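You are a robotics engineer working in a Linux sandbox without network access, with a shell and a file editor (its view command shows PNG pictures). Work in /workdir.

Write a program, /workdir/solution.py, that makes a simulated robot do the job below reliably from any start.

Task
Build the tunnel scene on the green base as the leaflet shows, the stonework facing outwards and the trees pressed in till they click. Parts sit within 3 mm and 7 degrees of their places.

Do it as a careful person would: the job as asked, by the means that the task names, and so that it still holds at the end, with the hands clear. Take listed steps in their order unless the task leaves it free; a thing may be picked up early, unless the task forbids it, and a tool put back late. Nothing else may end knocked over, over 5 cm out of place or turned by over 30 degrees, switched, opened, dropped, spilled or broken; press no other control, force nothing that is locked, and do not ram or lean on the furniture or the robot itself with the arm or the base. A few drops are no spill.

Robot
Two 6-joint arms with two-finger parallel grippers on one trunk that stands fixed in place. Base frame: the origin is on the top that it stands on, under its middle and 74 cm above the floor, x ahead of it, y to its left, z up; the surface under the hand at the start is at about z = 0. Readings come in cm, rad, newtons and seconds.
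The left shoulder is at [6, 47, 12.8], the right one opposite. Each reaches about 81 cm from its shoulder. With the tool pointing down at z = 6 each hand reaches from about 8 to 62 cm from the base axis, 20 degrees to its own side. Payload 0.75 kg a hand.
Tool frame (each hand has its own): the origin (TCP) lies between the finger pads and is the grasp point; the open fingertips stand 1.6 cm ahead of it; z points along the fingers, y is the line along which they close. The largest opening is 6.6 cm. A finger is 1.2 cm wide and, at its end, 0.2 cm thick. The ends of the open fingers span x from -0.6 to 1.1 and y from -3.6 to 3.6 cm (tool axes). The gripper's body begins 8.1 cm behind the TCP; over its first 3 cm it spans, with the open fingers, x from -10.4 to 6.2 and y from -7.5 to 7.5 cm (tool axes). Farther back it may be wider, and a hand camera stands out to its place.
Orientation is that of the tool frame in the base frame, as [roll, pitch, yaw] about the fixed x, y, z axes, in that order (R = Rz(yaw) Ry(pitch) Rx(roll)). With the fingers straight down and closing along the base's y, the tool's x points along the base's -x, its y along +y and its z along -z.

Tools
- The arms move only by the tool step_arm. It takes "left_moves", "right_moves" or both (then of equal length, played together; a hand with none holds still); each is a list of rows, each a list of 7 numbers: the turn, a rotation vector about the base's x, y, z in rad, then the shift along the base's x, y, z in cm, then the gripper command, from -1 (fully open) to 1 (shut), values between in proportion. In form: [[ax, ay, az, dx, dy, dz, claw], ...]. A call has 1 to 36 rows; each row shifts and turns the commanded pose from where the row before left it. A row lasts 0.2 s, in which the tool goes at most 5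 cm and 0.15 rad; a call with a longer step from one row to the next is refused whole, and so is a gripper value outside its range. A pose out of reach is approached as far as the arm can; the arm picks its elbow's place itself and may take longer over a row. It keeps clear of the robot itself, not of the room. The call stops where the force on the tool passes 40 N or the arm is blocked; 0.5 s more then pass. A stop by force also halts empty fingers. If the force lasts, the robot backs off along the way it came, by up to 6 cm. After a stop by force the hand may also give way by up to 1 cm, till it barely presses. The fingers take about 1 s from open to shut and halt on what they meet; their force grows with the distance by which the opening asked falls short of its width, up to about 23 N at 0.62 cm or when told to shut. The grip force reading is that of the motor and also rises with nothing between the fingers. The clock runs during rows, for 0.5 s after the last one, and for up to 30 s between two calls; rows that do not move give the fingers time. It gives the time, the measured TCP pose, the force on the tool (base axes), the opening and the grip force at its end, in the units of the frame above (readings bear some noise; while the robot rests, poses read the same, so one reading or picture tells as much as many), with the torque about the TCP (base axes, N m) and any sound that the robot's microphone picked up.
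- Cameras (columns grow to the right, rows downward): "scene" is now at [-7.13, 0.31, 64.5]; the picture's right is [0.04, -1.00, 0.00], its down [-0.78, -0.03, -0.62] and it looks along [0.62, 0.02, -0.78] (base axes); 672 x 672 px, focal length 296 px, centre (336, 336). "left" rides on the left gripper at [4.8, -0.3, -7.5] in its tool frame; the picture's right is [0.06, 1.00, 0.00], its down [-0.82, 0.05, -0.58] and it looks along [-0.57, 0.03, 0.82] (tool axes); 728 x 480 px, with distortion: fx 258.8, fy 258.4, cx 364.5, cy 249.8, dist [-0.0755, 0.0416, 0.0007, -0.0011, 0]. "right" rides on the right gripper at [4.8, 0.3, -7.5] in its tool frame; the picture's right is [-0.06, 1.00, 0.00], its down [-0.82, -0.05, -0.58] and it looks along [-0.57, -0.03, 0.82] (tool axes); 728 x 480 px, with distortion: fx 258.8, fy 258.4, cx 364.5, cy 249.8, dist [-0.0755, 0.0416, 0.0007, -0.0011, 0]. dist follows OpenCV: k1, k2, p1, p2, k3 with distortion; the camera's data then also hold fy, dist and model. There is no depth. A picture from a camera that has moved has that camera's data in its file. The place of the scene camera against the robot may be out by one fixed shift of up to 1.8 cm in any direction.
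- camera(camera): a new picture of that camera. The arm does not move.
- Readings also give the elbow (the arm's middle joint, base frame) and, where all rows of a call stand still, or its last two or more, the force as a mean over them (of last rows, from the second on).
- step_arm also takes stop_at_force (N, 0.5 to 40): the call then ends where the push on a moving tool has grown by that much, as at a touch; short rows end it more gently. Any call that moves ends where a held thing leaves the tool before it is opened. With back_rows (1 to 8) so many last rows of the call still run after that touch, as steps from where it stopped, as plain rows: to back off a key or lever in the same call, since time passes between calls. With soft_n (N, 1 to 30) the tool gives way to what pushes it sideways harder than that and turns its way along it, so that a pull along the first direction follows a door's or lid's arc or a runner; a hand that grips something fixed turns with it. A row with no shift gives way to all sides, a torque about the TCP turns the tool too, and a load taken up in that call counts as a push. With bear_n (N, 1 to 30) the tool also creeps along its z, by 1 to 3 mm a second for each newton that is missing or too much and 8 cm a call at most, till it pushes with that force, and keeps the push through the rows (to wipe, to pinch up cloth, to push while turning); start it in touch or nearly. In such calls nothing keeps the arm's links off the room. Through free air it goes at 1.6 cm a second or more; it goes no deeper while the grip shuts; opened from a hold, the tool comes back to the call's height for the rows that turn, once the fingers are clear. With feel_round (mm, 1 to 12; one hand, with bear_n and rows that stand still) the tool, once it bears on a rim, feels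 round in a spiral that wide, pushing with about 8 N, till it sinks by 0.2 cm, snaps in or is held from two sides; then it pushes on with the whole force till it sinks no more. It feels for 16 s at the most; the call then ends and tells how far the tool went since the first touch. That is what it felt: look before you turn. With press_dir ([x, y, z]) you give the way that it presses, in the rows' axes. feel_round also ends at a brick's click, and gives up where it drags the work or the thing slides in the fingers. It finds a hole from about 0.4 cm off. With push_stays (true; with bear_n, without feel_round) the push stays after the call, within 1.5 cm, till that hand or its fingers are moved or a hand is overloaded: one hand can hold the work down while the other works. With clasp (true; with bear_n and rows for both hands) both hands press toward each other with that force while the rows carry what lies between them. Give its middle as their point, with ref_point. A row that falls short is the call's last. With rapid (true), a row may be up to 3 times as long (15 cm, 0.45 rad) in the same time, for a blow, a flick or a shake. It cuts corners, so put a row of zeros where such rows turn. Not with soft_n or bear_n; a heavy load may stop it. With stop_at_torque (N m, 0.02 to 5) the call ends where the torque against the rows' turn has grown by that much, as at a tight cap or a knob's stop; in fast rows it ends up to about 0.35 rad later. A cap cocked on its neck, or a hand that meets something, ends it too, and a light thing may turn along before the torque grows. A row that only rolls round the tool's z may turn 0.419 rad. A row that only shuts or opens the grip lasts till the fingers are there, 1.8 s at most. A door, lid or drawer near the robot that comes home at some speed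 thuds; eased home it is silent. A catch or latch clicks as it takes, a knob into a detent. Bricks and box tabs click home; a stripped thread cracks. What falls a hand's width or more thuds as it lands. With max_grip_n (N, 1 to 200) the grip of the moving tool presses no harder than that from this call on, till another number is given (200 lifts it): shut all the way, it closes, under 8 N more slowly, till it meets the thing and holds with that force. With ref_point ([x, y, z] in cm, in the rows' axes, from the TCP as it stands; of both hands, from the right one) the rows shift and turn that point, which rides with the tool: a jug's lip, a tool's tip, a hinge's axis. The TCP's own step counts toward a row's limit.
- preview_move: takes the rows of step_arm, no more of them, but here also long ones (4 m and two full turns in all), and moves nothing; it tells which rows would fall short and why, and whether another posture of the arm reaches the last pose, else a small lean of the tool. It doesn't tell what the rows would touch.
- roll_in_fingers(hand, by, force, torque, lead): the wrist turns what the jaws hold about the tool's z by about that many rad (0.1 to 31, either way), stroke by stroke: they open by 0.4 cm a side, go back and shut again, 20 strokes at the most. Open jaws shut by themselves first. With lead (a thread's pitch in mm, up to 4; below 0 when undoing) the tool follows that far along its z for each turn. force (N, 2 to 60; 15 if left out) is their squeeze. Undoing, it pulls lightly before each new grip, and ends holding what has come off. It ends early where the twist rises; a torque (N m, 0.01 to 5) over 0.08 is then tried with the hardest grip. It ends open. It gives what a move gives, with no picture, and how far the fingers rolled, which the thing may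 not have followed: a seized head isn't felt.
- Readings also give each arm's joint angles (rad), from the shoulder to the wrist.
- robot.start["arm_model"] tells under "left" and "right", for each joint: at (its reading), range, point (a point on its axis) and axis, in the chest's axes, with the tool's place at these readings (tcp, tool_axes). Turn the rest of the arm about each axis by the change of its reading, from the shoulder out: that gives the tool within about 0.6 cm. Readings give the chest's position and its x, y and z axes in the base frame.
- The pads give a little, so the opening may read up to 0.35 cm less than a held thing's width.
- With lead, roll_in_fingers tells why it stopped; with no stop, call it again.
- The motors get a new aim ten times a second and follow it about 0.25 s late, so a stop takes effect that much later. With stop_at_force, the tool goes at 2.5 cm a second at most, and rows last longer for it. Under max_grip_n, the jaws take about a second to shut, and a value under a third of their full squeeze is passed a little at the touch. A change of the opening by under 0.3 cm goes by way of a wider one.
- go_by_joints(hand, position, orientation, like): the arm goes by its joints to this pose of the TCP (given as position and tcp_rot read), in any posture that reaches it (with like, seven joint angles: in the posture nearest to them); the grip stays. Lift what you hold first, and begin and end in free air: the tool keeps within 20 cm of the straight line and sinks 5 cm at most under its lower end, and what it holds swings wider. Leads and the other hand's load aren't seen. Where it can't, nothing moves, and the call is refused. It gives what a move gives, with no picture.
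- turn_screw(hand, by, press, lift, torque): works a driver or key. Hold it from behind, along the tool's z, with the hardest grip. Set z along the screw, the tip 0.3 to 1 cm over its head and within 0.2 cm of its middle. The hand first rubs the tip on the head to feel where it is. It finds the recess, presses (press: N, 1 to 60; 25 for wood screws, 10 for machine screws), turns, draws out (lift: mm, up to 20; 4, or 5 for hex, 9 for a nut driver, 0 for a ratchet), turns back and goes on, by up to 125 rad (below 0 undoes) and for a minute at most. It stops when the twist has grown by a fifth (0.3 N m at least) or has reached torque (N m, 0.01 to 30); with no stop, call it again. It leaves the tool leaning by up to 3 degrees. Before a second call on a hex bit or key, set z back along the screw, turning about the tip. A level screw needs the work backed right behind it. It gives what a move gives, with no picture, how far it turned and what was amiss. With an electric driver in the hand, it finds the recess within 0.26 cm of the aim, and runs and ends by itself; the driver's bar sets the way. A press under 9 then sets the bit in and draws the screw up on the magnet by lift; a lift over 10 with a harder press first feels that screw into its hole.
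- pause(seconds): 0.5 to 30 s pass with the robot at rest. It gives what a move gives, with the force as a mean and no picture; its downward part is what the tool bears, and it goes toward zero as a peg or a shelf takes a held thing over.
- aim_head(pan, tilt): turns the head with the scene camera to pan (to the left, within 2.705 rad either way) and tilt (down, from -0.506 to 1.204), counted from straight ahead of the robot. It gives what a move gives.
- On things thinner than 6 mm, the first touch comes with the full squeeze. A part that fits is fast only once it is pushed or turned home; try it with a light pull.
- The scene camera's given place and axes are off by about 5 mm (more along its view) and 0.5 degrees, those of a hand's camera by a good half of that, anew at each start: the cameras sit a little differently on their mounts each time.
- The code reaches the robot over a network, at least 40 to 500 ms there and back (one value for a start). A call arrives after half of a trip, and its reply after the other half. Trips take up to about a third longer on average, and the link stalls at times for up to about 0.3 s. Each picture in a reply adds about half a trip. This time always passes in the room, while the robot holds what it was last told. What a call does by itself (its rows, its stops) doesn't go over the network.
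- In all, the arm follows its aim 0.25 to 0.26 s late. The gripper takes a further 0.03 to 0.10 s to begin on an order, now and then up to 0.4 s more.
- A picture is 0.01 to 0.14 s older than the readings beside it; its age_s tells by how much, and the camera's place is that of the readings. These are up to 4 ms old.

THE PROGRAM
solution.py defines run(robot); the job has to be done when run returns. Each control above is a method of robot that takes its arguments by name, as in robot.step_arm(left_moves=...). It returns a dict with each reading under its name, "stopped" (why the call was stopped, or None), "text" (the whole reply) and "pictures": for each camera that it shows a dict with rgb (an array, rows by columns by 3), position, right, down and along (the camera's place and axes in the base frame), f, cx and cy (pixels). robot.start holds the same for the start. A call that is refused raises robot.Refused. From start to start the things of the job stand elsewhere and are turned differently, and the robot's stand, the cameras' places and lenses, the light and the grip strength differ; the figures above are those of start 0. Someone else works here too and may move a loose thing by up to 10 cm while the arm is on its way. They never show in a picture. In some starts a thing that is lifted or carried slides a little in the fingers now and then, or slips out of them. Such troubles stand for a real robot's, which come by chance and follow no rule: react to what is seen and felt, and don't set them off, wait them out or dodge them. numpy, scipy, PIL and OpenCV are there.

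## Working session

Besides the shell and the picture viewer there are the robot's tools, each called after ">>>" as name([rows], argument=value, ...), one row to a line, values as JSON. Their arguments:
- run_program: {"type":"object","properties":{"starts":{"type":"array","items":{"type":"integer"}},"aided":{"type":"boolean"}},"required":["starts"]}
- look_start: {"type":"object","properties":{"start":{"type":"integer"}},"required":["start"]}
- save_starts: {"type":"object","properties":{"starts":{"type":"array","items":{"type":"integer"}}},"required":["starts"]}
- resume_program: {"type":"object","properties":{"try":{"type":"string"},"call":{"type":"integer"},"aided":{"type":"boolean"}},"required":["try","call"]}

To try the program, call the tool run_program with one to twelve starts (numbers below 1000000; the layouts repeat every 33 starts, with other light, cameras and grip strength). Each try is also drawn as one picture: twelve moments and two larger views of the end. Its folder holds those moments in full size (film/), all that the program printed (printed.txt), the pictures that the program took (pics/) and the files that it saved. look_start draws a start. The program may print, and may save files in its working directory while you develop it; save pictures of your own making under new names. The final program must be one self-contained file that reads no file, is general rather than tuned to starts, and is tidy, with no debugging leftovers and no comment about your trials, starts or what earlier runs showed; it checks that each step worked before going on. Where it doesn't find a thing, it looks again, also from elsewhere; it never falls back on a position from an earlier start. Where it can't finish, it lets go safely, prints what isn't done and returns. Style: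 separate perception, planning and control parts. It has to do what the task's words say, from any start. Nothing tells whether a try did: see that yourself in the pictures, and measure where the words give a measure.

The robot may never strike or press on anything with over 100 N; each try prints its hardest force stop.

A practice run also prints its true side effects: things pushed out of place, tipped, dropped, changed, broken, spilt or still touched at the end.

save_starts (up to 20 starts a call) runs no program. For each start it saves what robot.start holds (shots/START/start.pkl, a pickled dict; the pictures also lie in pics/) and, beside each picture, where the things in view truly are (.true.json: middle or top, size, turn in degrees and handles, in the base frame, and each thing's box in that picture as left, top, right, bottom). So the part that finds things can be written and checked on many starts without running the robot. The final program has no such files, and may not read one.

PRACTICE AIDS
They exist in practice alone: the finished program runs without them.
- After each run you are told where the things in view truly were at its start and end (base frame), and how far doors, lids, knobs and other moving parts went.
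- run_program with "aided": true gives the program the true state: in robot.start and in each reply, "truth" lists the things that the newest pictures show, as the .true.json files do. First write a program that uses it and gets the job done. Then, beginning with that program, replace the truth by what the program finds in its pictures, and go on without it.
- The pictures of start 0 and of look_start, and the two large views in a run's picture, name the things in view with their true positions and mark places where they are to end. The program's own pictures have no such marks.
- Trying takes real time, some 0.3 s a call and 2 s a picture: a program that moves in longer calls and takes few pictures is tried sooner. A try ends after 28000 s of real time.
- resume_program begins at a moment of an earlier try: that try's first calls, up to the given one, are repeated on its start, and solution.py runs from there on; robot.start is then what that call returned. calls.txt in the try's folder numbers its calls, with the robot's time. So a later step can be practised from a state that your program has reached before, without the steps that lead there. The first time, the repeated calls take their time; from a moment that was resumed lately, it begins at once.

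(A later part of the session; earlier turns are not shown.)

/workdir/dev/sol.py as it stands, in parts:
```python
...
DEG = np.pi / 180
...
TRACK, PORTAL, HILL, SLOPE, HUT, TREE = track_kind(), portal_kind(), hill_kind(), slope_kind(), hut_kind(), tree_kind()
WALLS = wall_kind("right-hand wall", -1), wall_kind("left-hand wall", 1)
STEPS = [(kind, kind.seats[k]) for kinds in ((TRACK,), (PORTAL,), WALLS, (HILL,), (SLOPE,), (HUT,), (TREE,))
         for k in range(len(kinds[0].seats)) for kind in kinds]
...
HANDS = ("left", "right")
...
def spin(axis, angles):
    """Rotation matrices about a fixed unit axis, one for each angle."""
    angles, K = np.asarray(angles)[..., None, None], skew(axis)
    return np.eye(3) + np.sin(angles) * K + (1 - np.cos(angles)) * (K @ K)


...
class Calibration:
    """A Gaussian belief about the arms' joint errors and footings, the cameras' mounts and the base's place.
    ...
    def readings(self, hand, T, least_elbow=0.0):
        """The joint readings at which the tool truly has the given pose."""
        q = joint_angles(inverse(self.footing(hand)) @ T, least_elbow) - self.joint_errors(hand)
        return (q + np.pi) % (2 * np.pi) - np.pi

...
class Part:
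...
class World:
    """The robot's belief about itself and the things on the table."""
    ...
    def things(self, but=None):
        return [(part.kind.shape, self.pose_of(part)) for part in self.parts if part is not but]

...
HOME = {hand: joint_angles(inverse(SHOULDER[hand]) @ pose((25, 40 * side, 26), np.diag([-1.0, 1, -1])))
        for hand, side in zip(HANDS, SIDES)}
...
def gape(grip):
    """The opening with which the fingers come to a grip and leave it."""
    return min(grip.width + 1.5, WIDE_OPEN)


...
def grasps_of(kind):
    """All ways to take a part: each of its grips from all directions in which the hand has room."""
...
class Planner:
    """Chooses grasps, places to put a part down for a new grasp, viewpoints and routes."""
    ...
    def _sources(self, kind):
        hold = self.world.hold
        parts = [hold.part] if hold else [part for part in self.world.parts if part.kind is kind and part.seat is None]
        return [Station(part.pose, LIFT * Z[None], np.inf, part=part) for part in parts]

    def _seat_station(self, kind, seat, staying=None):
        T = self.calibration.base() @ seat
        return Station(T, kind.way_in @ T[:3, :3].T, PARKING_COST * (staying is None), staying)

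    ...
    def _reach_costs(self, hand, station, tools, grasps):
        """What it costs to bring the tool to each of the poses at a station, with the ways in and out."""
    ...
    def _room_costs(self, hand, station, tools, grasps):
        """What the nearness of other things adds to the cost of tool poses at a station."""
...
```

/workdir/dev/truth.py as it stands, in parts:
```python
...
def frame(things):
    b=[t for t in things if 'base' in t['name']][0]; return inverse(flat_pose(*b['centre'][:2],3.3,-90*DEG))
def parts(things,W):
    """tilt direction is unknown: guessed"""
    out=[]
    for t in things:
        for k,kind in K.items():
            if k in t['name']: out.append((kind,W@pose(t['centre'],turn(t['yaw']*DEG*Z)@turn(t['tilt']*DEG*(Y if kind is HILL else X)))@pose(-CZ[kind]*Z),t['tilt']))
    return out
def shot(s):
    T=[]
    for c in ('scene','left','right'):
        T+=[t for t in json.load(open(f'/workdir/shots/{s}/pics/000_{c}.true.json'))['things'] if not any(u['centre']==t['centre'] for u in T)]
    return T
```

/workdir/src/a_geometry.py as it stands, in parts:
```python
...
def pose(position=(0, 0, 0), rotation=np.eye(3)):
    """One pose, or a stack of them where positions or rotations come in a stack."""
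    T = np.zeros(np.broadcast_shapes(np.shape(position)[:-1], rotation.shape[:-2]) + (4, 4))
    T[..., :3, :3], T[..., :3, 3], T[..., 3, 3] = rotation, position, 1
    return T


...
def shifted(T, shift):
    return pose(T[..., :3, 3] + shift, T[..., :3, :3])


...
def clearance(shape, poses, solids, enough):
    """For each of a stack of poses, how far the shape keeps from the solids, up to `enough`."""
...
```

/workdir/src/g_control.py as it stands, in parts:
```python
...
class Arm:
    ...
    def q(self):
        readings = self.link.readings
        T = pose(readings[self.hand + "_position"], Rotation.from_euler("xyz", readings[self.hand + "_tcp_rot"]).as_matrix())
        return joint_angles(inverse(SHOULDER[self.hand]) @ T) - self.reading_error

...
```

```bash
cd /workdir && cat src/f_planning.py src/g_control.py
```

```text
# ======================================================================================
# Planning
# ======================================================================================

LIFT = 2.2  # a part is drawn straight up by this much before it is carried
PARKING_COST = 6.0
CEILING = pose((0, 0, 8.5 - TABLE_TOP))  # the table raised to above anything that may stand on it
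HOME = {hand: joint_angles(inverse(SHOULDER[hand]) @ pose((25, 40 * side, 26), np.diag([-1.0, 1, -1])))
        for hand, side in zip(HANDS, SIDES)}


def other(hand):
    return HANDS[1 - HANDS.index(hand)]


def gape(grip):
    """The opening with which the fingers come to a grip and leave it."""
    return min(grip.width + 1.5, WIDE_OPEN)


@dataclass(eq=False)
class Station:
    """A pose at which a part is taken up or put down."""
    pose: np.ndarray
    way_in: np.ndarray  # offsets in the world through which it passes; at the last one it first touches
    cost: float = 0.0
    seat: np.ndarray = None  # set if it is to stay there
    part: Part = None  # set if one lies there now


@cache
def grasps_of(kind):
    """All ways to take a part: each of its grips from all directions in which the hand has room."""
    grasps = []
    for grip in kind.grips:
        ahead = X if grip.axis @ Z else -Z
        level = np.column_stack([np.cross(grip.axis, ahead), grip.axis, ahead])
        turns = spin(grip.axis, np.arange(48) * 7.5 * DEG)[:, None] @ level @ spin(Z, [0, np.pi])
        poses = pose(grip.point, turns.reshape(-1, 3, 3)) @ pose((-PAD_X, 0, grip.beyond - FINGERTIP))
        room = [clearance(shape, T, [(kind.shape, ORIGIN)], 0.6) for shape, T in hand_solids(poses, grip.width + 0.6)]
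        for T in poses[(np.minimum(room[0], room[1]) > 0.03) & (room[2] > 0.5)]:
            local = apply(inverse(T), kind.shape.probes)
            deepest = local[abs(local[:, 0] - PAD_X) < 1.0, 2].min()
            grasps.append(Grasp(grip, T, FINGERTIP - deepest + 1.2))
    return grasps


def posture_cost(q):
    """Grows as the arm nears its full stretch, where it moves coarsely."""
    cost = (0.72 / q[..., 2]) ** 4 + 0.08 * q[..., 5] ** 2 + 0.1 * q[..., 3] ** 2 + (0.35 / q[..., 4]) ** 4
    return np.where(within_limits(q, margin=0.08), cost, np.inf)


def cheapest_chain(costs, stations):
    """The cheapest carries (from, option, to) that bring some part to the last station.

    costs[station, option] is the cost of having a hand and grasp at a station.
    """
    arriving = np.array([station.cost for station in stations])
    leaving = np.array([0 if station.part else np.inf for station in stations])
    to_go, levels = np.append(np.full(len(stations) - 1, np.inf), 0), []
    for _ in range(3):
        onward = costs + (to_go + arriving)[:, None]
        total = costs + onward.min(0)
        to_go = total.min(1)
        levels.append((to_go + leaving, total.argmin(1), onward.argmin(0)))
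    count = min(range(3), key=lambda level: levels[level][0].min())
    if np.isinf(levels[count][0].min()):
        return np.inf, []
    chain, here = [], levels[count][0].argmin()
    for _, option, there in levels[count::-1]:
        chain.append((here, option[here], there[option[here]]))
        here = chain[-1][2]
    return levels[count][0].min(), chain


class Planner:
    """Chooses grasps, places to put a part down for a new grasp, viewpoints and routes."""

    def __init__(self, world):
        self.world, self.calibration = world, world.calibration

    # ---- grasps and stations

    def next_carry(self, kind, seat):
        """The first carry on the way of some part to a seat, as (hold, station), or None.

        If a part is held already, the carry begins with that hold.
        """
        sources = self._sources(kind)
        cost, carry = self._best_carry(kind, sources + [self._seat_station(kind, seat, seat)])
        if cost > PARKING_COST + 1:
            cost, carry = self._best_carry(kind, sources + self._parking(kind) + [self._seat_station(kind, seat, seat)])
        return carry

    def set_down(self):
        """A carry of the held part to any safe place, or None."""
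        kind = self.world.hold.part.kind
        carries = [self._best_carry(kind, self._sources(kind) + [station]) for station in self._parking(kind)]
        return min(carries, key=lambda carry: carry[0], default=(0, None))[1]

    def _sources(self, kind):
        hold = self.world.hold
        parts = [hold.part] if hold else [part for part in self.world.parts if part.kind is kind and part.seat is None]
        return [Station(part.pose, LIFT * Z[None], np.inf, part=part) for part in parts]

    def _seat_station(self, kind, seat, staying=None):
        T = self.calibration.base() @ seat
        return Station(T, kind.way_in @ T[:3, :3].T, PARKING_COST * (staying is None), staying)

    def _parking(self, kind):
        """Free places in the rack, on the base and on flat ground."""
        held = self.world.hold and self.world.hold.part
        stations = [Station(T, np.outer([2.6, TAB], Z), PARKING_COST + 1) for T in kind.perches if kind is not TRACK]
        stations += [self._seat_station(kind, seat) for seat in kind.seats if kind in (PORTAL, *WALLS)]
        stations = [s for s in stations if clearance(kind.shape, s.pose[None], self.world.things(but=held), 0.1)[0] > 0.05]
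        return stations + self._flat_places(kind, self.world.solids(but=held))

    def _flat_places(self, kind, solids):
        """For each way in which a part can lie, the best level and roomy places between the two arms."""
        cell, eye = 0.5, np.array([0, -10, 1000.0])
        points = grid(np.arange(-24, 24, cell), np.arange(-32, 11, cell), 0.0)
        reach, material = (a.reshape(points.shape[:2]) for a in cast(solids, eye, points.reshape(-1, 3) - eye))
        heights = np.float32((1 - reach) * eye[2])
        firm = np.where((material == MAT) | (material == GRASS) | (heights < TABLE_TOP + 0.05), heights, -9)
        far = np.max([length((points - self.calibration.footing(hand)[:3, 3])[..., :2]) for hand in HANDS], 0)
        crowding = np.minimum(cv2.dilate(heights, cv2.getStructuringElement(cv2.MORPH_ELLIPSE, (29, 29))) - heights, 8)

        def footprint(corners, margin):
            outline = cv2.convexHull(np.int32(np.round(corners[:, :2] / cell)) + 22)
            return widened(cv2.fillConvexPoly(np.zeros((45, 45), np.uint8), outline, 1), margin / cell).astype(np.uint8)

        stations = []
        for (rank, up), yaw in product(enumerate(kind.rests), np.arange(12) * 30 * DEG):
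            lying = pose(rotation=turn(yaw * Z) @ swing(up, Z)) @ pose(-kind.shape.middle)
            corners = apply(lying, kind.shape.corners)
            low = corners[:, 2].min()
            uneven = (cv2.dilate(heights, footprint(corners, 1.0), borderValue=99)
                      - cv2.erode(firm, footprint(corners[corners[:, 2] < low + 0.15], 0.5)))
            dislike = np.where(uneven < 0.05, far + crowding, np.inf)
            for _ in range(2):
                best = np.unravel_index(dislike.argmin(), dislike.shape)
                if np.isfinite(dislike[best]):
                    stations.append(Station(shifted(lying, points[best] + (heights[best] - low) * Z),
                                            np.outer([1.6, 0], Z), PARKING_COST + min(rank, 1)))
                dislike[length(points - points[best]) < 10] = np.inf
        return stations

    def _best_carry(self, kind, stations):
        """The cost of the best chain of carries to the last station, and its first carry.

        Reach is worked out for all grasps at all stations, room only for those that come into question.
        """
        hold = self.world.hold
        grasps = grasps_of(kind) * (not hold or len(stations) > 2) + ([hold.grasp] if hold else [])
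        twins = pose(rotation=spin(Z, np.arange(kind.symmetry) * 2 * np.pi / kind.symmetry))
        tools = twins[:, None] @ np.array([grasp.pose for grasp in grasps])
        costs = np.array([[self._reach_costs(hand, station, station.pose @ tools, grasps) for hand in HANDS]
                          for station in stations])
        checked = np.isinf(costs)
        if hold:
            costs[0], checked[0] = np.inf, True
            costs[0, HANDS.index(hold.hand), 0, -1] = 0
        while True:
            cost, chain = cheapest_chain(costs.min(2).reshape(len(stations), -1), stations)
            ends = [(a, b, *divmod(option, len(grasps))) for here, option, there in chain for a, b in ((there, here), (here, there))]
            unchecked = [(a, b, h) for a, b, h, g in ends if not checked[a, h, costs[a, h, :, g].argmin(), g]]
            if not unchecked:
                break
            a, b, h = unchecked[-1]
            through = np.where(checked[a, h], np.inf, costs[a, h] + np.minimum(costs[b, h].min(0), 50))
            batch = np.argsort(through, axis=None)[:min(40, np.isfinite(through).sum())]
            k, g = np.unravel_index(batch, through.shape)
            costs[a, h, k, g] += self._room_costs(HANDS[h], stations[a], stations[a].pose @ tools[k, g], [grasps[i] for i in g])
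            checked[a, h, k, g] = True
        if not chain:
            return cost, None
        here, option, there = chain[0]
        h, g = divmod(option, len(grasps))
        first, last = (costs[end, h, :, g].argmin() for end in (here, there))
        self.last_chain = (cost, [(HANDS[o // len(grasps)], stations[a].pose @ tools[costs[a, o // len(grasps), :, o % len(grasps)].argmin(), o % len(grasps)], stations[b].pose @ tools[costs[b, o // len(grasps), :, o % len(grasps)].argmin(), o % len(grasps)], grasps[o % len(grasps)]) for a, o, b in chain])  # DEV
        return cost, (Hold(HANDS[h], stations[here].part, replace(grasps[g], pose=tools[first, g])),
                      replace(stations[there], pose=stations[there].pose @ twins[last - first]))

    def _reach_costs(self, hand, station, tools, grasps):
        """What it costs to bring the tool to each of the poses at a station, with the ways in and out."""
        tilts = np.arccos(np.clip(-tools[..., 2, 2], -1, 1))
        chosen = np.nonzero(tilts < 66 * DEG)
        T, leads = tools[chosen], np.array([grasp.lead for grasp in grasps])[chosen[1]]
        ways = [T, T @ pose(-leads[:, None] * Z), shifted(T, station.way_in[0])]
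        costs = np.full(tilts.shape, np.inf)
        costs[chosen] = posture_cost(self.calibration.readings(hand, np.array(ways))).max(0)
        return costs + (tilts / (35 * DEG)) ** 2 + np.array([grasp.grip.cost for grasp in grasps]) / 2

    def _room_costs(self, hand, station, tools, grasps):
        """What the nearness of other things adds to the cost of tool poses at a station."""
        world = self.world
        leads, gapes = np.array([(grasp.lead, gape(grasp.grip)) for grasp in grasps]).T
        ways = np.concatenate([tools @ pose(-share * leads[:, None] * Z) for share in (0, 0.5, 1)]
                              + [shifted(tools, station.way_in[0])])
        arm = world.arm(hand, self.calibration.readings(hand, ways), np.tile(gapes, 4)[:, None])
        things = world.things(but=world.hold.part if world.hold else station.part)
        costs = np.zeros(len(tools))
        for links, solids, least, enough in ((arm[:2], things, 0.15, 0.9), (arm[:2], world.ground(), -0.3, 0.1),
                                             (arm[2:4], things + world.ground(), 0.8, 2), (arm[:4], world.fixtures(), 0.4, 2.5)):
            room = np.min([clearance(shape, T, solids, enough).reshape(4, -1) for shape, T in links], (0, 1))
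            costs += np.where(room > least, 4 * ((enough - room) / (enough - least)) ** 2, np.inf)
        return costs

    def off_the_ground(self, tool, opening):
        """A tool pose, raised if the fingertips would touch the ground there."""
        room = min(clearance(shape, T, self.world.ground(), 0.08)[0] for shape, T in hand_solids(tool[None], opening)[:2])
        return shifted(tool, (0.08 - room) * Z)

    def righting_push(self, upright, lean):
        """The hand, and its tool's pose, at which shut fingers have just pushed a leaning portal upright."""
        outward = upright[:3, 1] * np.sign(lean @ upright[:3, 1])
        tools = np.array([shifted(upright @ grasp.pose, 0.55 * Z + 0.6 * outward)
                          for grasp in grasps_of(PORTAL) if grasp.grip is PORTAL.grips[0]])
        costs = np.array([posture_cost(self.calibration.readings(hand, np.array([tools, shifted(tools, 2.2 * outward)]))).max(0)
                          for hand in HANDS]) + 10 * tools[:, 2, 2]
        hand, best = np.unravel_index(costs.argmin(), costs.shape)
        return HANDS[hand], tools[best], outward

    # ---- viewpoints

    def viewpoints(self, hand, target, distances, dislike, obstacles=()):
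        """Postures with room around them from which a hand's camera faces a point, best first, with the camera's places.

        `dislike` gives a cost for each direction from the point to the camera.
        """
        count = 2500
        tilts = spin(Z, RANDOM.uniform(0, 2 * np.pi, count)) @ spin(Y, np.pi - RANDOM.uniform(0, 65 * DEG, count))
        turns = tilts @ spin(Z, RANDOM.uniform(0, 2 * np.pi, count))
        toward = -(turns @ spin(Y, RANDOM.uniform(-52 * DEG, -14 * DEG, count)))[..., 2]
        spans = RANDOM.uniform(*distances, count)
        eyes = target + spans[:, None] * toward
        q = self.calibration.readings(hand, pose(eyes - turns @ CAMERA_MOUNT[hand][:3, 3], turns))
        costs = 0.3 * posture_cost(q) + 0.6 * abs(q - self.world.arms[hand].q).max(1) + spans / 6 + dislike(toward)
        best = np.argsort(costs)[:np.isfinite(costs).sum()]
        for first in range(0, len(best), 40):
            batch = best[first:first + 40]
            for k in batch[self.room(hand, q[batch], 2.5, obstacles) > 2.4]:
                yield q[k], eyes[k]

    def watch_post(self, hold, station):
        """The posture from which the free hand best sees a held part going into a station, or None."""
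        shape, hand = hold.part.kind.shape, hold.hand
        tool = station.pose @ hold.grasp.pose
        tools = [self.world.tool(hand), shifted(tool, station.way_in[-1]), tool @ pose(-hold.grasp.lead * Z)]
        arms = [self.world.arm(hand, self.calibration.readings(hand, T)) for T in tools]
        low = shifted(station.pose, station.way_in[-1])
        points, solids = apply(low, shape.points[::3]), self.world.solids(but=hold.part) + arms[1]

        def dislike(toward):
            return 3 * (1 - abs(toward @ tool[:3, 1])) + 4 * (toward[..., 2] - 0.5) ** 2

        def worth(view):
            rays = points - view[1]
            reach, behind = cast(solids, view[1], rays)
            shown = np.minimum(reach, cast([(shape, low)], view[1], rays)[0]) > 0.99
            telling = np.mean(shown * np.where((behind == shape.material[::3]) | (behind == ROBOT), 0.3, 1))
            return np.log(telling + 1e-3) - 0.3 * dislike(unit(-rays.mean(0))) - np.log(length(rays.mean(0)))

        near = 9 + 1.3 * shape.radius
        views = self.viewpoints(other(hand), apply(low, shape.middle) + station.way_in[0] / 3, (near, near + 14), dislike,
                                [solid for arm in arms for solid in arm[:4]])
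        return max(islice(views, 40), key=worth, default=[None])[0]

    # ---- routes

    def room(self, hand, q, enough, obstacles=()):
        """For each posture, how far an arm and its load keep from everything else, up to `enough`."""
        world, hold = self.world, self.world.hold
        load = hold.part if hold and hold.hand == hand else None
        links = world.arm(hand, q)[:4]
        if load:
            links.append((load.kind.shape, self.calibration.tool(hand, q) @ inverse(hold.grasp.pose)))
        solids = [*world.solids(but=load), *world.arm(other(hand)), *obstacles] + [(TABLE, CEILING)] * world.uncharted
        return np.min([clearance(shape, T, solids, enough) for shape, T in links], 0)

    def route(self, hand, goal):
        """Postures that lead an arm to a goal: up, across and down, as high as is needed. None if there is no way."""
        ends = np.array([self.world.arms[hand].q, goal])
        tools = self.calibration.tool(hand, ends)
        heights, best = tools[:, 2, 3], (-np.inf, None)
        for rise, by_home in ((0, 0), (3, 0), (6, 0), (10, 0), (15, 0), (6, 1), (15, 1)):
            tops = np.maximum(min(heights.min() + rise + 0.4 * np.ptp(heights), 28), heights)
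            up, down = (self.calibration.readings(hand, shifted(T, np.outer(np.linspace(0, top - T[2, 3], 4), Z)), min(q[2], 0.55))
                        for T, top, q in zip(tools, tops, ends))
            path = densified(np.vstack([up, *[HOME[hand]] * by_home, down[::-1]]), 0.05)
            room = self.room(hand, path, 2.2)
            gone = np.cumsum([0, *length(np.diff(tool_pose(path)[:, :3, 3], axis=0))])
            needed = np.minimum(np.minimum(room[0] + 0.2 * np.maximum(gone - 3, 0),
                                           room[-1] + 0.2 * np.maximum(gone[-1] - gone - 3, 0)), 2.2)
            spare = (room - needed).min() if within_limits(path, margin=-0.04).all() else -np.inf
            if spare > -0.15:
                return path
            if spare > best[0] + 0.05 and (room > np.minimum(needed - 0.15, 0.4 * needed)).all():
                best = spare, path
        return best[1]


def densified(path, step):
    """A path of postures with more put in between, so that no joint turns by more than `step` at once."""
    return np.vstack([np.linspace(a, b, int(abs(b - a).max() / step) + 1, endpoint=False)
                      for a, b in zip(path, path[1:]) if abs(b - a).max() > 1e-9] + [path[-1:]])


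# ======================================================================================
# Control: moving the soft arms
# ======================================================================================

class Setback(Exception):
    """A step has not gone as planned; the job looks again and plans anew."""


class Link:
    """The connection to the robot, with its newest readings."""

    def __init__(self, robot):
        self.robot, self.readings = robot, robot.start
        self.log = [("start", {}, {k: v for k, v in robot.start.items() if k != "pictures"})]  # DEV

    def step(self, hand, rows):
        self.readings = self.robot.step_arm(**{hand + "_moves": rows})
        self.log.append(("step_arm", {hand + "_moves": rows}, dict(self.readings)))  # DEV
        return self.readings

    def picture(self, name):
        reply = self.robot.camera(camera=name)
        self.log.append(("camera", {"camera": name}, {**reply, "pictures": {name: {k: v for k, v in reply["pictures"][name].items() if k != "rgb"}}}))  # DEV
        return Picture(name, reply["pictures"][name])


class Arm:
    """One arm. Its motors' aims are set so as to make up for gravity and for friction in the joints."""

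    FRICTION = np.array([0.0046, 0.0110, 0.0092, 0.0026, 0.0028, 0.0056])
    ROWS_PER_CALL = 36

    def __init__(self, link, hand):
        self.link, self.hand = link, hand
        self.grip = -1.0
        self.reading_error = np.zeros(6)
        self.command = tool_pose(self.q + self.sag(self.q))
        self.heard = ""

    @property
    def q(self):
        readings = self.link.readings
        T = pose(readings[self.hand + "_position"], Rotation.from_euler("xyz", readings[self.hand + "_tcp_rot"]).as_matrix())
        return joint_angles(inverse(SHOULDER[self.hand]) @ T) - self.reading_error

    @property
    def opening(self):
        return self.link.readings[self.hand + "_opening"]

    @staticmethod
    def sag(q):
        """How far each motor has to aim past a joint angle to hold it against gravity."""
        upper, fore, tool = link_poses(q)
        outward = np.cross(upper[..., :3, 1], Z)
        hand = tool[..., :3, 2] - 0.1 * tool[..., :3, 0]
        levers = [np.vecdot(v, outward) for v in (fore[..., :3, 3] / FOREARM, fore[..., :3, 2], hand)]
        twists = [np.vecdot(np.cross(Z, hand), axis) for axis in (fore[..., :3, 2], fore[..., :3, 1], tool[..., :3, 2])]
        return -1e-3 * np.stack([0 * levers[0], 18.5 * levers[0] + 8.3 * levers[1] + 1.6 * levers[2],
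                                 10.1 * levers[1] + 0.8 * levers[2], 10.9 * twists[0], 6.7 * twists[1], 9.8 * twists[2]], -1)

    def _send(self, poses):
        """Leads the commanded pose through the given ones, a row each."""
        steps = gap(poses, np.concatenate([self.command[None], poses[:-1]]))
        splits = np.ceil(np.maximum(np.linalg.norm(steps[:, :3], axis=1) / 4.95,
                                    np.linalg.norm(steps[:, 3:], axis=1) / 0.149) + 1e-9).astype(int)
        steps = np.repeat(steps / splits[:, None], splits, axis=0)
        rows = np.column_stack([steps[:, 3:], steps[:, :3], np.full(len(steps), self.grip)]).tolist()
        self.command = poses[-1]
        for first in range(0, len(rows), self.ROWS_PER_CALL):
            reply = self.link.step(self.hand, rows[first:first + self.ROWS_PER_CALL])
            self.heard += reply["text"]
            if reply["stopped"]:
                self.command = tool_pose(self.q + self.sag(self.q))
                raise Setback(f"the {self.hand} arm was stopped: {reply['stopped']}")

    def follow(self, path, pace=4.5):
        """Goes through a list of joint readings at about `pace` cm a row, and comes to rest unstrained."""
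        path = np.vstack([self.q, path])
        fine = np.vstack([np.linspace(a, b, int(abs(b - a).max() / 0.02) + 1, endpoint=False)
                          for a, b in zip(path, path[1:])] + [path[-1:]])
        steps = gap(tool_pose(fine[1:]), tool_pose(fine[:-1]))
        effort = np.cumsum([0, *np.maximum(np.linalg.norm(steps[:, :3], axis=1),
                                           np.linalg.norm(steps[:, 3:], axis=1) * 33) / pace + 1e-9])
        count = 1 if effort[-1] < 0.4 else int(effort[-1] + 2)
        speeds = np.minimum(1, 0.5 * np.minimum(np.arange(1, count + 1), np.arange(count, 0, -1)))
        marks = np.cumsum(speeds) / speeds.sum() * effort[-1]
        wanted = np.column_stack([np.interp(marks, effort, joint) for joint in fine.T])
        lean, aims = np.zeros(6), []
        for before, q in zip([path[0], *wanted], wanted):
            lean = np.clip(lean + (q - before) / 0.0006, -1, 1)
            aims.append(q + self.sag(q) + lean * self.FRICTION)
        self._send(tool_pose(np.array(aims + [aims[-1]] * 2 + [wanted[-1] + self.sag(wanted[-1])])))
        self.link.log[-1][2]["follow"] = (self.hand, path[0], wanted[-1], lean, self.q)  # DEV

        self.grip = float(np.clip(1 - 2 * opening / WIDE_OPEN, -1, 1))
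        self._send(np.array([self.command] * 2))

    def trim(self, calibration, goal, point, height_slack=0.15):
        """Brings a point of the tool frame to where it is at the goal pose; gives the miss that is left, in cm.

        The three big joints move in jerks, so small misses are taken out by a slight lean of the wrist.
        """
        slack = np.array([0.02, 0.02, height_slack, 0.012, 0.012, 0.004])
        wanted = goal @ pose(point)
        for attempt in range(7):
            q = self.q
            poses = calibration.tool(self.hand, q + 1e-5 * np.eye(7, 6, -1)) @ pose(point)
            miss, J = gap(wanted, poses[0]), gap(poses[1:], poses[0]).T * 1e5 / slack[:, None]
            self.link.log[-1][2].setdefault("trim", []).append((attempt, miss))  # DEV
            if (abs(miss) < slack * (2.0 + 0.3 * attempt)).all() or attempt == 6:
                return np.linalg.norm(miss[:2])
            options = []
            for big in np.ndindex(2, 2, 2):
                used = np.array([*big, 1, 1, 1])
                step = np.linalg.lstsq(np.vstack([J * used, np.eye(6) * 10]), [*miss / slack, *[0] * 6], rcond=None)[0]
                options.append((((J @ step - miss / slack) ** 2).sum() + (1.0 + 0.5 * attempt) * sum(big), step))
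            self.follow([q + min(options, key=lambda option: option[0])[1]], pace=1.5)
```

```bash
cd /workdir && cat dev/mk.sh dev/truth.py dev/t27.py dev/e5.py dev/dv.py dev/load.py
```

```text
#!/bin/sh
# builds dev/sol.py (with DEV lines) from src
cd /workdir && cat src/*.py > dev/sol.py
from dv import *
K={'track':TRACK,'portal':PORTAL,'left-hand':WALLS[1],'right-hand':WALLS[0],'hill':HILL,'slope':SLOPE,'hut':HUT,'tree':TREE}
CZ={TRACK:0.5,PORTAL:3.0,WALLS[0]:1.5,WALLS[1]:1.5,HILL:4.0,SLOPE:2.75,HUT:1.35,TREE:2.7}
def frame(things):
    b=[t for t in things if 'base' in t['name']][0]; return inverse(flat_pose(*b['centre'][:2],3.3,-90*DEG))
def parts(things,W):
    """tilt direction is unknown: guessed"""
    out=[]
    for t in things:
        for k,kind in K.items():
            if k in t['name']: out.append((kind,W@pose(t['centre'],turn(t['yaw']*DEG*Z)@turn(t['tilt']*DEG*(Y if kind is HILL else X)))@pose(-CZ[kind]*Z),t['tilt']))
    return out
def shot(s):
    T=[]
    for c in ('scene','left','right'):
        T+=[t for t in json.load(open(f'/workdir/shots/{s}/pics/000_{c}.true.json'))['things'] if not any(u['centre']==t['centre'] for u in T)]
    return T
from truth import *
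from types import SimpleNamespace as NS
def tilt(T): return np.arccos(-T[2,2].clip(-1,1))/DEG
def play(s,verbose=False):
    T=shot(s); W=frame(T); w=World(Calibration(W),{h:NS(q=HOME[h],opening=6.6) for h in HANDS}); w.uncharted=False
    w.parts=[Part(k,P) for k,P,t in parts(T,W)]; pl=Planner(w); line=[]; t0=time.time(); tr=0;tw=0
    for kind,seat in STEPS:
        for hop in range(4):
            c=pl.next_carry(kind,seat)
            if c is None: line.append('NONE:'+kind.name); break
            hold,st=c; h=hold.hand; cost,ch=pl.last_chain
            if hop==0 and (verbose or cost>5): line.append('%s%d %.1f '%(kind.name[:5],[x is seat for x in kind.seats].index(True),cost)+'+'.join('%s%d(%d,%d)'%(h_[0],kind.grips.index(g.grip),tilt(a),tilt(b)) for h_,a,b,g in ch))
            A=w.arms[h]; G=hold.part.pose@hold.grasp.pose; A.opening=gape(hold.grasp.grip); t1=time.time()
            w.arms[other(h)].q=HOME[other(h)]; w.arms[other(h)].opening=6.6
            if pl.route(h,w.calibration.readings(h,G@pose(-hold.grasp.lead*Z))) is None: line.append('NOROUTE1:'+kind.name)
            w.hold=hold; A.q=w.calibration.readings(h,shifted(G,LIFT*Z)); A.opening=hold.grasp.grip.width
            q=w.calibration.readings(h,shifted(st.pose@hold.grasp.pose,st.way_in[0]+Z),.5)
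            if pl.route(h,q) is None: line.append('NOROUTE2:'+kind.name)
            A.q=q; t2=time.time(); tr+=t2-t1
            v=pl.watch_post(hold,st); tw+=time.time()-t2
            if v is None: line.append('NOWATCH:'+kind.name)
            elif pl.route(other(h),v) is None: line.append('NOROUTE3:'+kind.name)
            w.hold=None; hold.part.pose=st.pose; hold.part.seat=st.seat; A.q=w.calibration.readings(h,st.pose@hold.grasp.pose@pose(-hold.grasp.lead*Z))
            if st.seat is not None: break
        else: line.append('LOOP:'+kind.name)
    print(s,inverse(W)[:2,3].round(),len(w.parts),'%.0fs(%.0f,%.0f)'%(time.time()-t0,tr,tw),'; '.join(line),flush=True)
if __name__=='__main__':
    for s in eval(sys.argv[1]): play(s,len(sys.argv)>2)

import pickle
np.set_printoptions(precision=2,suppress=True,linewidth=190)
JAWS=Shape([(ROBOT,c+s*3.3*Y) for s in SIDES for c in (FINGERS[s].corners[:8],FINGERS[s].corners[8:28])],spacing=0.2); JAWS.sharp[:]=False
def down(az,tilt=0): return turn(az*DEG*Z)@turn(-tilt*DEG*Y)@np.diag([-1.,1,-1])   # az: direction in which the camera looks
CZ={'track':0.5,'portal':3.0,'left-hand':1.5,'right-hand':1.5,'hill':4.0,'slope':2.75,'hut':1.35,'tree':2.7}
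def run(robot):
    link=Link(robot); A={h:Arm(link,h) for h in HANDS}
    try: main(robot,link,A)
    finally: pickle.dump(link.log,open('log.pkl','wb'))
def main(robot,link,A):
    p=Picture('scene',robot.start['pictures']['scene']); p.robot_solids=[x for h in HANDS for x in arm_solids(SHOULDER[h],A[h].q,6.6)]
    B,sc=spot_base(p,flat_pose(34,0,3.3,-90*DEG),22,30*DEG)
    cal=Calibration(inverse(B)); p.pose=cal.camera(p); p.robot_solids=[(a,inverse(B)@b) for a,b in p.robot_solids]
    cal.observe(p,BASE,cal.base,[],(6,3,2),0.01); cal.observe(p,BOARD,lambda x:np.eye(4),[(BASE,cal.base())],(6,3,2),0.03,least=0.4)
    n={h:0 for h in HANDS}
    def look(h,tag=None):
        p=link.picture(h); link.log[-1][2]['tag']=tag; cal.note_posture(p); p.pose=cal.camera(p); n[h]+=1
        A[h].reading_error+=A[h].q-cal.postures[h]
        if n[h]<3: cal.observe(p,JAWS,lambda x:cal.tool(h,cal.postures[h],x),[],(40,20,10,5,2),0.02,least=0.4)
        p.robot_solids=[x for g in HANDS for x in arm_solids(cal.footing(g),A[g].q+cal.joint_errors(g),A[g].opening) if x[0] is not PALM or g!=h]
        db=cal.doubt(p,cal.base,BASE.points[::20]); B2=spot_base(p,cal.base(),10,10*DEG)[0] if db>8 else None
        g=cal.observe(p,BASE,cal.base,[],[r for r in (14,8,5,3,2) if r<5*db+3.1],0.01,B2,least=0.4)
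        cal.observe(p,BOARD,lambda x:np.eye(4),[(BASE,cal.base())],(3,2),0.03,least=0.4)
        link.log[-1][2]['cal']=(p.pose,{g:cal.tool(g,A[g].q) for g in HANDS},cal.base())
    tool=lambda h:cal.tool(h,A[h].q)
    def line(h,T0,T1): return cal.readings(h,nudged(T0,np.linspace(0,1,8)[1:,None]*gap(T1,T0)))
    def go(h,T,z=16):
        T0=tool(h); U0=shifted(T0,Z*max(0,z-T0[2,3])); U1=shifted(T,Z*max(0,z-T[2,3]))
        A[h].follow(np.vstack([line(h,T0,U0),cal.readings(h,U1),line(h,U1,T)]))
    home={h:inverse(B)@pose((25,40*s,26),down(0)) for h,s in zip(HANDS,SIDES)}
    for h in HANDS: go(h,home[h])
    for h,s in zip(HANDS,SIDES):
        for pos,az,ti in (((-10*s,0,16),90-90*s,0),((-4*s,-6,11),90,-10),((-2*s,-2,10),90-180*s,15),((-8*s,-3,9),90-90*s,25)):
            go(h,pose(pos,down(az,ti)),9); look(h,'cal')
        go(h,home[h])
    def truth():
        link.picture('scene'); tr=link.log[-1][2]['truth']; out={}
        for t in tr:
            for k in CZ:
                if k in t['name']: out.setdefault(k,[]).append((W@flat_pose(*t['centre'][:2],t['centre'][2]-CZ[k],t['yaw']*DEG),t['tilt']))
        return out
    b=[t for t in robot.start['truth'] if 'base' in t['name']][0]; W=inverse(flat_pose(*b['centre'][:2],3.3,-90*DEG))
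    def near(k,xy): return min(truth()[k],key=lambda t:np.linalg.norm(t[0][:2,3]-xy))
    def best(h,P,G,S):
        c=[G,G@pose((2*PAD_X,0,0),turn(np.pi*Z))]
        return min(c,key=lambda g:max(abs(cal.readings(h,P@g)[5]),abs(cal.readings(h,S@g)[5])))
    def grasp(x,y,tip,az): return pose((x,y,tip),down(az))@pose((-PAD_X,0,-FINGERTIP))
    def do(h,k,xy,G,S,op,zc,hover,press=0.1):
        o=HANDS[h=='left']; s=1 if o=='left' else -1
        P,ti=near(k,xy)
        if ti>3: return
        if k=='tree': P=pose(P[:3,3])
        G=best(h,P,G,S); a=A[h]; a.heard=''
        go(h,shifted(P@G,4*Z)); look(h,(k,'pre')); P2,_=near(k,xy)
        if np.linalg.norm(gap(P2,P)[:3])>0.2: print('MOVED',k,gap(P2,P)); P=pose(P2[:3,3]) if k=='tree' else P2; go(h,shifted(P@G,4*Z))
        a.set_grip(op); a.follow(line(h,tool(h),shifted(P@G,2.5*Z))); a.trim(cal,shifted(P@G,2.5*Z),Z)
        a.follow(line(h,tool(h),P@G),1.5); m=a.trim(cal,P@G,Z,0.08); a.set_grip(0); w=a.opening; G1=inverse(P)@tool(h); look(h,(k,'shut'))
        a.follow(line(h,tool(h),shifted(tool(h),3*Z)),1.5); look(h,(k,'lifted'))
        pt=inverse(G1)[:3,3]; go(h,shifted(S@G1,Z*hover[0]),zc)
        go(o,pose(S[:3,3]*[1,1,0]+[-15*s,-2,10],down(90-90*s,35)))
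        for z in hover:
            a.follow(line(h,tool(h),shifted(S@G1,Z*z)),1.5); m2=a.trim(cal,shifted(S@G1,Z*z),pt)
        look(h,(k,'hover')); look(o,(k,'watch')); w2=a.opening
        try: Q,ti=near(k,S[:2,3]); e1=gap(Q,tool(h)@inverse(G1))[[0,1,2,5]]*[1,1,1,57]
        except KeyError: e1=None
        a.follow(line(h,tool(h),shifted(tool(h),Z*(S[2,3]-press-(tool(h)@inverse(G1))[2,3]))),0.5); e2=gap(tool(h)@inverse(G1),S)[:3]; F=link.readings[h+'_contact_force']; look(o,(k,'in'))
        if k=='tree':
            for i in range(6):
                if 'click' in a.heard: break
                a._send(np.array([shifted(a.command,-0.5*Z)]*2)); print('   push',gap(tool(h)@inverse(G1),S)[:3],link.readings[h+'_contact_force'],a.opening)
            print(link.readings['text'][-200:] if 'click' in link.readings['text'] else '')
            a.follow([a.q])
        a.set_grip(min(6.6,w+0.8)); a.follow(line(h,tool(h),shifted(tool(h),4*Z)),1.5); a.set_grip(6.6); look(h,(k,'after')); look(o,(k,'after2')); go(o,home[o]); Q,ti2=near(k,S[:2,3])
        print(k,'w',w,w2,'inhand',e1,ti,'down',e2,F,'end',gap(Q,S)[[0,1,2,5]]*[1,1,1,57],ti2,'click' in a.heard,'t',link.readings['t'])
    def safe(h,*a,**k):
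        try: do(h,*a,**k)
        except Setback as e:
            print('SETBACK',a[0],link.readings['text'][:300]); A[h].set_grip(6.6)
            for g in HANDS: go(g,home[g])
    safe('left','track',(0,-16),grasp(0,0,-0.15,0),flat_pose(-7.45,0,-0.3),6.6,8,[1.0],-0.55); go('left',home['left'])
    safe('right','track',(24,-16),grasp(0,0,0.25,0),flat_pose(7.45,0,-0.3),6.6,11,[1.0],-0.1); go('right',home['right'])
    safe('left','portal',(-24.5,3.9),grasp(0,0,5.5,0),flat_pose(3.4,0,0,90*DEG),2.2,15,[1.3])
    safe('left','portal',(-24.5,8.9),grasp(0,0,5.5,0),flat_pose(-3.4,0,0,-90*DEG),2.2,15,[1.3])
    safe('left','left-hand',(-28.5,-6.1),grasp(0.5,0,1.3,0),flat_pose(-3.4,-7.58,0,90*DEG),2.2,11,[7.5,4,1.3])
    safe('left','right-hand',(-20.5,-6.1),grasp(-0.5,0,1.3,0),flat_pose(3.4,-7.58,0,-90*DEG),2.2,11,[7.5,4,1.3]); go('left',home['left'])
    safe('right','hill',(20,0),grasp(0,0,7.3,90),flat_pose(0,0),6.6,19,[8,5,3,1.3])
    safe('right','slope',(20,-10),grasp(0,-0.2,3.9,90),flat_pose(0,-7.7),4.5,17,[5,3,1.3])
    safe('right','hut',(20,-10),grasp(0,0,1.0,90),flat_pose(10.5,-6.2,-0.3),4.8,13,[1.0]); go('right',home['right'])
    safe('left','tree',(-30,-20),grasp(0,0,3.2,0),flat_pose(-10.5,-7),5,16,[1.3])
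    safe('left','tree',(-50,0),grasp(0,0,2.6,0),flat_pose(-11.5,7.5),5,16,[1.3]); go('left',home['left'])
"""offline helpers on top of the built solution"""
import sys,pickle,glob,json,time; sys.path[:0]=['/workdir/dev']
from sol import *
from mont import mont
from PIL import Image
np.set_printoptions(precision=3,suppress=True,linewidth=190)
def img(p,gam=0.8): return np.clip(255*(np.maximum(np.sqrt(p.light)-8,0)/255)**gam,0,255).astype(np.uint8)
def show(p,items=(),c=None,r=6,n=330,scale=1.0,solids=None,gam=0.8):
    items=list(items)
    if c is None:
        o=cv2.resize(img(p,gam),None,fx=scale,fy=scale,interpolation=cv2.INTER_AREA); f=lambda P:(p.project(P)+0.5)*scale-0.5
    else:
        c=np.array(c,float); z=unit(c-p.eye); x=unit(np.cross(z,Z+1e-3*Y)); y=np.cross(z,x); g=np.linspace(-r,r,n); G=c+g[None,:,None]*x+g[:,None,None]*y
        o=cv2.remap(img(p,gam),p.project(G.reshape(-1,3)).reshape(n,n,2).astype(np.float32),None,cv2.INTER_CUBIC)
        def f(P): Q=P-p.eye; Q=Q*(np.linalg.norm(c-p.eye)/(Q@z))[:,None]; return (np.c_[Q@x,Q@y]+r)/(2*r)*(n-1)
    for k,(sh,T) in enumerate(items):
        i,_=p.outline(sh,T,items[:k]+items[k+1:] if solids is None else solids)
        for u in np.clip(f(apply(T,sh.points[i])),-99,9999): cv2.circle(o,tuple(np.round(u*16).astype(int).tolist()),8,(255,0,255),-1,cv2.LINE_AA,4)
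    return o
import pickle, glob, json, numpy as np
from PIL import Image
def load(run):
    L=pickle.load(open(f'{run}/log.pkl','rb'))
    files=sorted(glob.glob(f'{run}/pics/*.png'),key=lambda f:int(f.split('/')[-1].split('_')[0]))[3:]
    out=[];last=None;i=0
    for n,k,d in L:
        if 'left_position' in d: last=d
        if n=='camera':
            c=k['camera']; f=files[i]; i+=1; assert c in f
            out.append(dict(file=f,cam=c,pic=d['pictures'][c],state=last,tag=d.get('tag'),truth=d.get('truth')))
    return L,out
def rgb(s): return np.array(Image.open(s['file']).convert('RGB'))
```

View /workdir/start0/pics/000_scene.png

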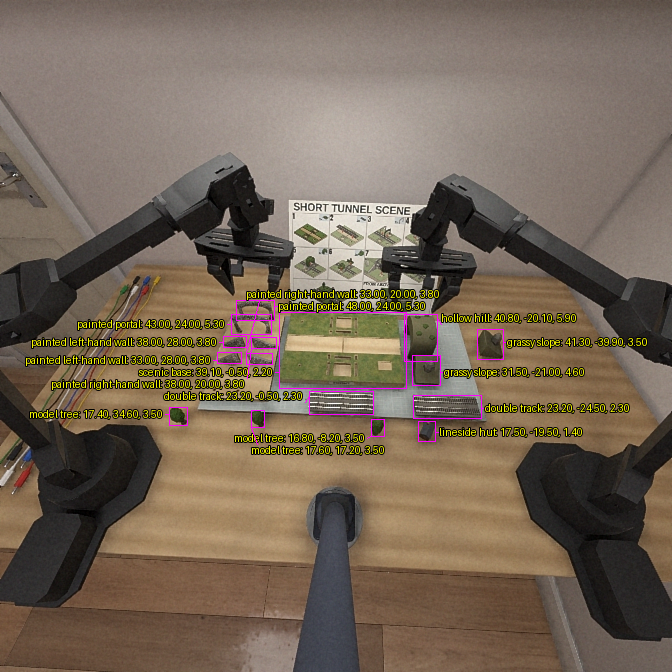

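```bash
cd /workdir && dev/mk.sh && cd dev && cat > t28.py <<'E'
from truth import *
from types import SimpleNamespace as NS
def tilt(T): return np.arccos(-T[...,2,2].clip(-1,1))/DEG
s=int(sys.argv[1])
T=shot(s); W=frame(T); w=World(Calibration(W),{h:NS(q=HOME[h],opening=6.6) for h in HANDS}); w.uncharted=False
w.parts=[Part(k,P) for k,P,t in parts(T,W)]; pl=Planner(w)
for kind,seat in STEPS:
    part=[p for p in w.parts if p.kind is kind and p.seat is None][0]
    if kind in (*WALLS,SLOPE,TREE) :
        st=pl._seat_station(kind,seat,seat); st.part=part
        gs=grasps_of(kind); twins = pose(rotation=spin(Z, np.arange(kind.symmetry) * 2 * np.pi / kind.symmetry)); tools=st.pose@twins[:,None]@np.array([g.pose for g in gs])
        for h in HANDS:
            c=pl._reach_costs(h,st,tools,gs); k,g=np.nonzero(np.isfinite(c)); o=np.argsort(c[k,g])[:60]; k,g=k[o],g[o]
            if not len(k): print(kind.name,seat[:2,3],h,'no reach'); continue
            r=pl._room_costs(h,st,tools[k,g],[gs[i] for i in g])
            b=np.argmin(c[k,g]+r)
            print(kind.name,seat[:2,3],h,len(k),'best reach %.1f'%c[k,g][0],'tilt %.0f'%tilt(tools[k,g][0]),'room ok',np.isfinite(r).sum(),'best %.1f+%.1f'%(c[k,g][b],r[b]),'grip',kind.grips.index(gs[g[b]].grip),'tilt %.0f'%tilt(tools[k,g][b]),w.calibration.readings(h,tools[k,g][b]))
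    part.seat=seat
E
python t28.py 0
```

```text
right-hand wall [3.4  7.58] left 41 best reach 2.6 tilt 45 room ok 0 best 2.6+inf grip 0 tilt 45 [-1.109  0.921  0.858  0.79   1.1   -1.388]
right-hand wall [3.4  7.58] right 60 best reach 0.8 tilt 22 room ok 9 best 1.2+0.7 grip 3 tilt 15 [ 0.903  0.77   0.94  -0.214  1.273  0.95 ]
left-hand wall [-3.4   7.58] left 60 best reach 0.9 tilt 23 room ok 6 best 1.6+0.7 grip 3 tilt 15 [-0.915  0.81   0.867  0.214  1.308 -0.954]
left-hand wall [-3.4   7.58] right 45 best reach 2.3 tilt 38 room ok 0 best 2.3+inf grip 0 tilt 38 [ 1.076  0.899  0.852 -0.634  1.13  -1.864]
right-hand wall [-3.4  -7.58] left 60 best reach 0.2 tilt 0 room ok 55 best 0.2+0.0 grip 0 tilt 0 [-1.032  0.623  1.204  0.     1.314 -1.032]
right-hand wall [-3.4  -7.58] right 60 best reach 0.6 tilt 15 room ok 59 best 0.6+0.0 grip 0 tilt 15 [ 1.176  0.738  1.02  -0.251  1.289  1.235]
left-hand wall [ 3.4  -7.58] left 60 best reach 0.7 tilt 15 room ok 50 best 0.7+0.0 grip 0 tilt 15 [-1.183  0.78   0.943  0.25   1.325 -1.232]
left-hand wall [ 3.4  -7.58] right 60 best reach 0.2 tilt 0 room ok 53 best 0.2+0.0 grip 0 tilt 0 [1.022 0.592 1.26  0.    1.29  1.022]
slope [0.  7.7] left 32 best reach 1.3 tilt 30 room ok 0 best 1.3+inf grip 6 tilt 30 [-0.873  0.671  1.119  0.059  0.83  -0.116]
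slope [0.  7.7] right 36 best reach 1.2 tilt 30 room ok 0 best 1.2+inf grip 2 tilt 30 [ 0.86   0.641  1.172 -0.052  0.806  0.101]
slope [ 0.  -7.7] left 60 best reach 0.5 tilt 8 room ok 46 best 0.5+0.0 grip 7 tilt 15 [-1.148  0.552  1.259  0.196  1.145 -0.82 ]
slope [ 0.  -7.7] right 60 best reach 0.4 tilt 8 room ok 46 best 0.4+0.0 grip 0 tilt 8 [ 1.115  0.618  1.128 -0.121  1.339  1.14 ]
tree [12.   7.8] left 36 best reach 3.0 tilt 52 room ok 0 best 3.0+inf grip 0 tilt 52 [-1.021  0.895  0.91   0.422  0.47  -0.526]
tree [12.   7.8] right 60 best reach 0.2 tilt 8 room ok 60 best 0.2+0.0 grip 0 tilt 8 [ 0.697  0.6    1.191  0.012  1.221 -0.092]
tree [-11.5   7.5] left 60 best reach 0.3 tilt 8 room ok 60 best 0.3+0.0 grip 0 tilt 8 [-0.723  0.629  1.14  -0.009  1.242  0.065]
tree [-11.5   7.5] right 52 best reach 2.3 tilt 45 room ok 0 best 2.3+inf grip 0 tilt 45 [ 0.938  0.881  0.869  0.134  0.614 -0.188]
tree [-10.5  -7. ] left 60 best reach 0.1 tilt 0 room ok 60 best 0.1+0.0 grip 0 tilt 0 [-0.957  0.408  1.509  0.     1.225  0.09 ]
tree [-10.5  -7. ] right 60 best reach 0.9 tilt 23 room ok 38 best 1.0+0.2 grip 0 tilt 23 [ 1.118  0.783  0.905  0.083  1.069 -0.216]
```

```bash
cd /workdir/dev && cat > t29.py <<'E'
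from truth import *
from types import SimpleNamespace as NS
def tilt(T): return np.arccos(-T[...,2,2].clip(-1,1))/DEG
s=int(sys.argv[1]); target=eval(sys.argv[2])
T=shot(s); W=frame(T); w=World(Calibration(W),{h:NS(q=HOME[h],opening=6.6) for h in HANDS}); w.uncharted=False
w.parts=[Part(k,P) for k,P,t in parts(T,W)]; pl=Planner(w)
for kind,seat in STEPS:
    part=[p for p in w.parts if p.kind is kind and p.seat is None][0]
    if kind is target:
      for st in [pl._seat_station(kind,seat,seat)]+pl._sources(kind)[:int(sys.argv[3])]:
        st.part=st.part or part; print('station',st.pose[:3,3])
        gs=grasps_of(kind); print([sum(g.grip is x for g in gs) for x in kind.grips]); tools=st.pose@np.array([g.pose for g in gs])[None]
        for h in HANDS:
            c=pl._reach_costs(h,st,tools,gs)[0]
            for g in np.flatnonzero(c<8):
                G=gs[g]; t=tools[0,g]; ways=np.array([t@pose(-a*G.lead*Z) for a in (0,.5,1)]+[shifted(t,st.way_in[0])]); q=w.calibration.readings(h,ways)
                arm=w.arm(h,q,gape(G.grip)); th=w.things(but=st.part)
                print(h[0],kind.grips.index(G.grip),'tilt %.0f c %.1f lead %.1f'%(tilt(t),c[g],G.lead),'q2 %.2f'%q[:,2].min(),np.array([clearance(sh,T_,th,3).min() for sh,T_ in arm[:4]]).round(2),'%.1f'%pl._room_costs(h,st,t[None],[G])[0])
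      break
    part.seat=seat
E
python t29.py 0 SLOPE 0 | grep -v '^l'
```

```text
station [0.  7.7 0. ]
[48, 46, 40, 2, 0, 2, 40, 46, 96]
r 0 tilt 60 c 3.5 lead 3.1 q2 1.17 [-0.81 -0.81 -1.16  3.  ] inf
r 0 tilt 52 c 2.7 lead 3.2 q2 1.08 [-0.74 -0.74 -1.23  3.  ] inf
r 0 tilt 52 c 2.8 lead 3.2 q2 1.10 [-0.8  -0.8  -1.55  3.  ] inf
r 0 tilt 45 c 2.2 lead 3.4 q2 0.97 [-0.6  -0.6  -1.25  3.  ] inf
r 0 tilt 45 c 2.3 lead 3.4 q2 1.00 [-0.65 -0.67 -0.75  3.  ] inf
r 0 tilt 38 c 1.9 lead 3.5 q2 0.82 [-0.52 -0.52 -1.1   3.  ] inf
r 0 tilt 38 c 2.0 lead 3.5 q2 0.86 [-0.59 -0.59 -0.17  3.  ] inf
r 0 tilt 30 c 2.9 lead 3.6 q2 0.60 [ 0.13  0.13 -0.39  3.  ] inf
r 0 tilt 30 c 2.5 lead 3.6 q2 0.66 [-0.03 -0.03  0.36  3.  ] inf
r 1 tilt 60 c 3.8 lead 3.5 q2 1.49 [-0.87 -0.14 -1.52  3.  ] inf
r 1 tilt 52 c 2.9 lead 3.2 q2 1.39 [-0.88  0.04 -1.19  3.  ] inf
r 1 tilt 52 c 2.9 lead 3.2 q2 1.41 [-0.01 -0.88 -1.71  3.  ] inf
r 1 tilt 45 c 2.1 lead 3.4 q2 1.26 [-0.88  0.13 -0.94  3.  ] inf
r 1 tilt 45 c 2.3 lead 3.4 q2 1.29 [ 0.1  -0.88 -1.01  3.  ] inf
r 1 tilt 38 c 1.5 lead 3.5 q2 1.10 [-0.93  0.34 -0.76  3.  ] inf
r 1 tilt 38 c 1.9 lead 3.5 q2 1.14 [ 0.14 -0.85 -0.23  3.  ] inf
r 1 tilt 30 c 1.3 lead 3.6 q2 0.91 [-0.49  0.54 -0.32  3.  ] inf
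r 1 tilt 30 c 1.7 lead 3.6 q2 0.96 [ 0.37 -0.62  0.43  3.  ] inf
r 1 tilt 22 c 2.3 lead 3.7 q2 0.62 [0.01 0.7  0.65 3.  ] inf
r 1 tilt 22 c 2.2 lead 3.7 q2 0.70 [ 0.52 -0.27  0.98  3.  ] inf
r 2 tilt 45 c 2.9 lead 3.4 q2 1.36 [-0.72  1.04 -0.06  3.  ] inf
r 2 tilt 38 c 1.5 lead 3.5 q2 1.20 [-0.71  1.08  0.79  3.  ] inf
r 2 tilt 30 c 1.2 lead 3.6 q2 1.00 [-0.58  1.4   1.13  3.  ] inf
r 2 tilt 22 c 1.5 lead 3.7 q2 0.73 [-0.38  1.58  1.44  3.  ] inf
r 8 tilt 60 c 4.0 lead 4.3 q2 1.24 [-0.3  -0.3  -2.28  2.87] inf
r 8 tilt 60 c 3.9 lead 4.3 q2 1.26 [-0.3  -0.3  -2.78  2.99] inf
r 8 tilt 52 c 3.2 lead 4.7 q2 1.17 [-0.3  -0.3  -1.9   2.83] inf
r 8 tilt 52 c 3.2 lead 4.7 q2 1.19 [-0.3  -0.3  -2.24  3.  ] inf
r 8 tilt 45 c 2.6 lead 4.8 q2 1.07 [-0.3  -0.3  -1.46  3.  ] inf
r 8 tilt 45 c 2.7 lead 4.8 q2 1.09 [-0.3  -0.3  -1.97  3.  ] inf
r 8 tilt 38 c 2.1 lead 4.8 q2 0.94 [-0.3  -0.3  -1.01  3.  ] inf
r 8 tilt 38 c 2.3 lead 4.8 q2 0.98 [-0.3  -0.3  -1.77  3.  ] inf
r 8 tilt 30 c 2.1 lead 4.8 q2 0.78 [-0.3  -0.3  -1.29  3.  ] inf
r 8 tilt 30 c 2.2 lead 4.8 q2 0.82 [-0.3 -0.3 -1.1  3. ] inf
r 8 tilt 22 c 4.3 lead 4.7 q2 0.53 [-0.3  -0.3  -1.25  3.  ] inf
r 8 tilt 22 c 3.3 lead 4.7 q2 0.60 [-0.3 -0.3 -0.6  3. ] inf
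```

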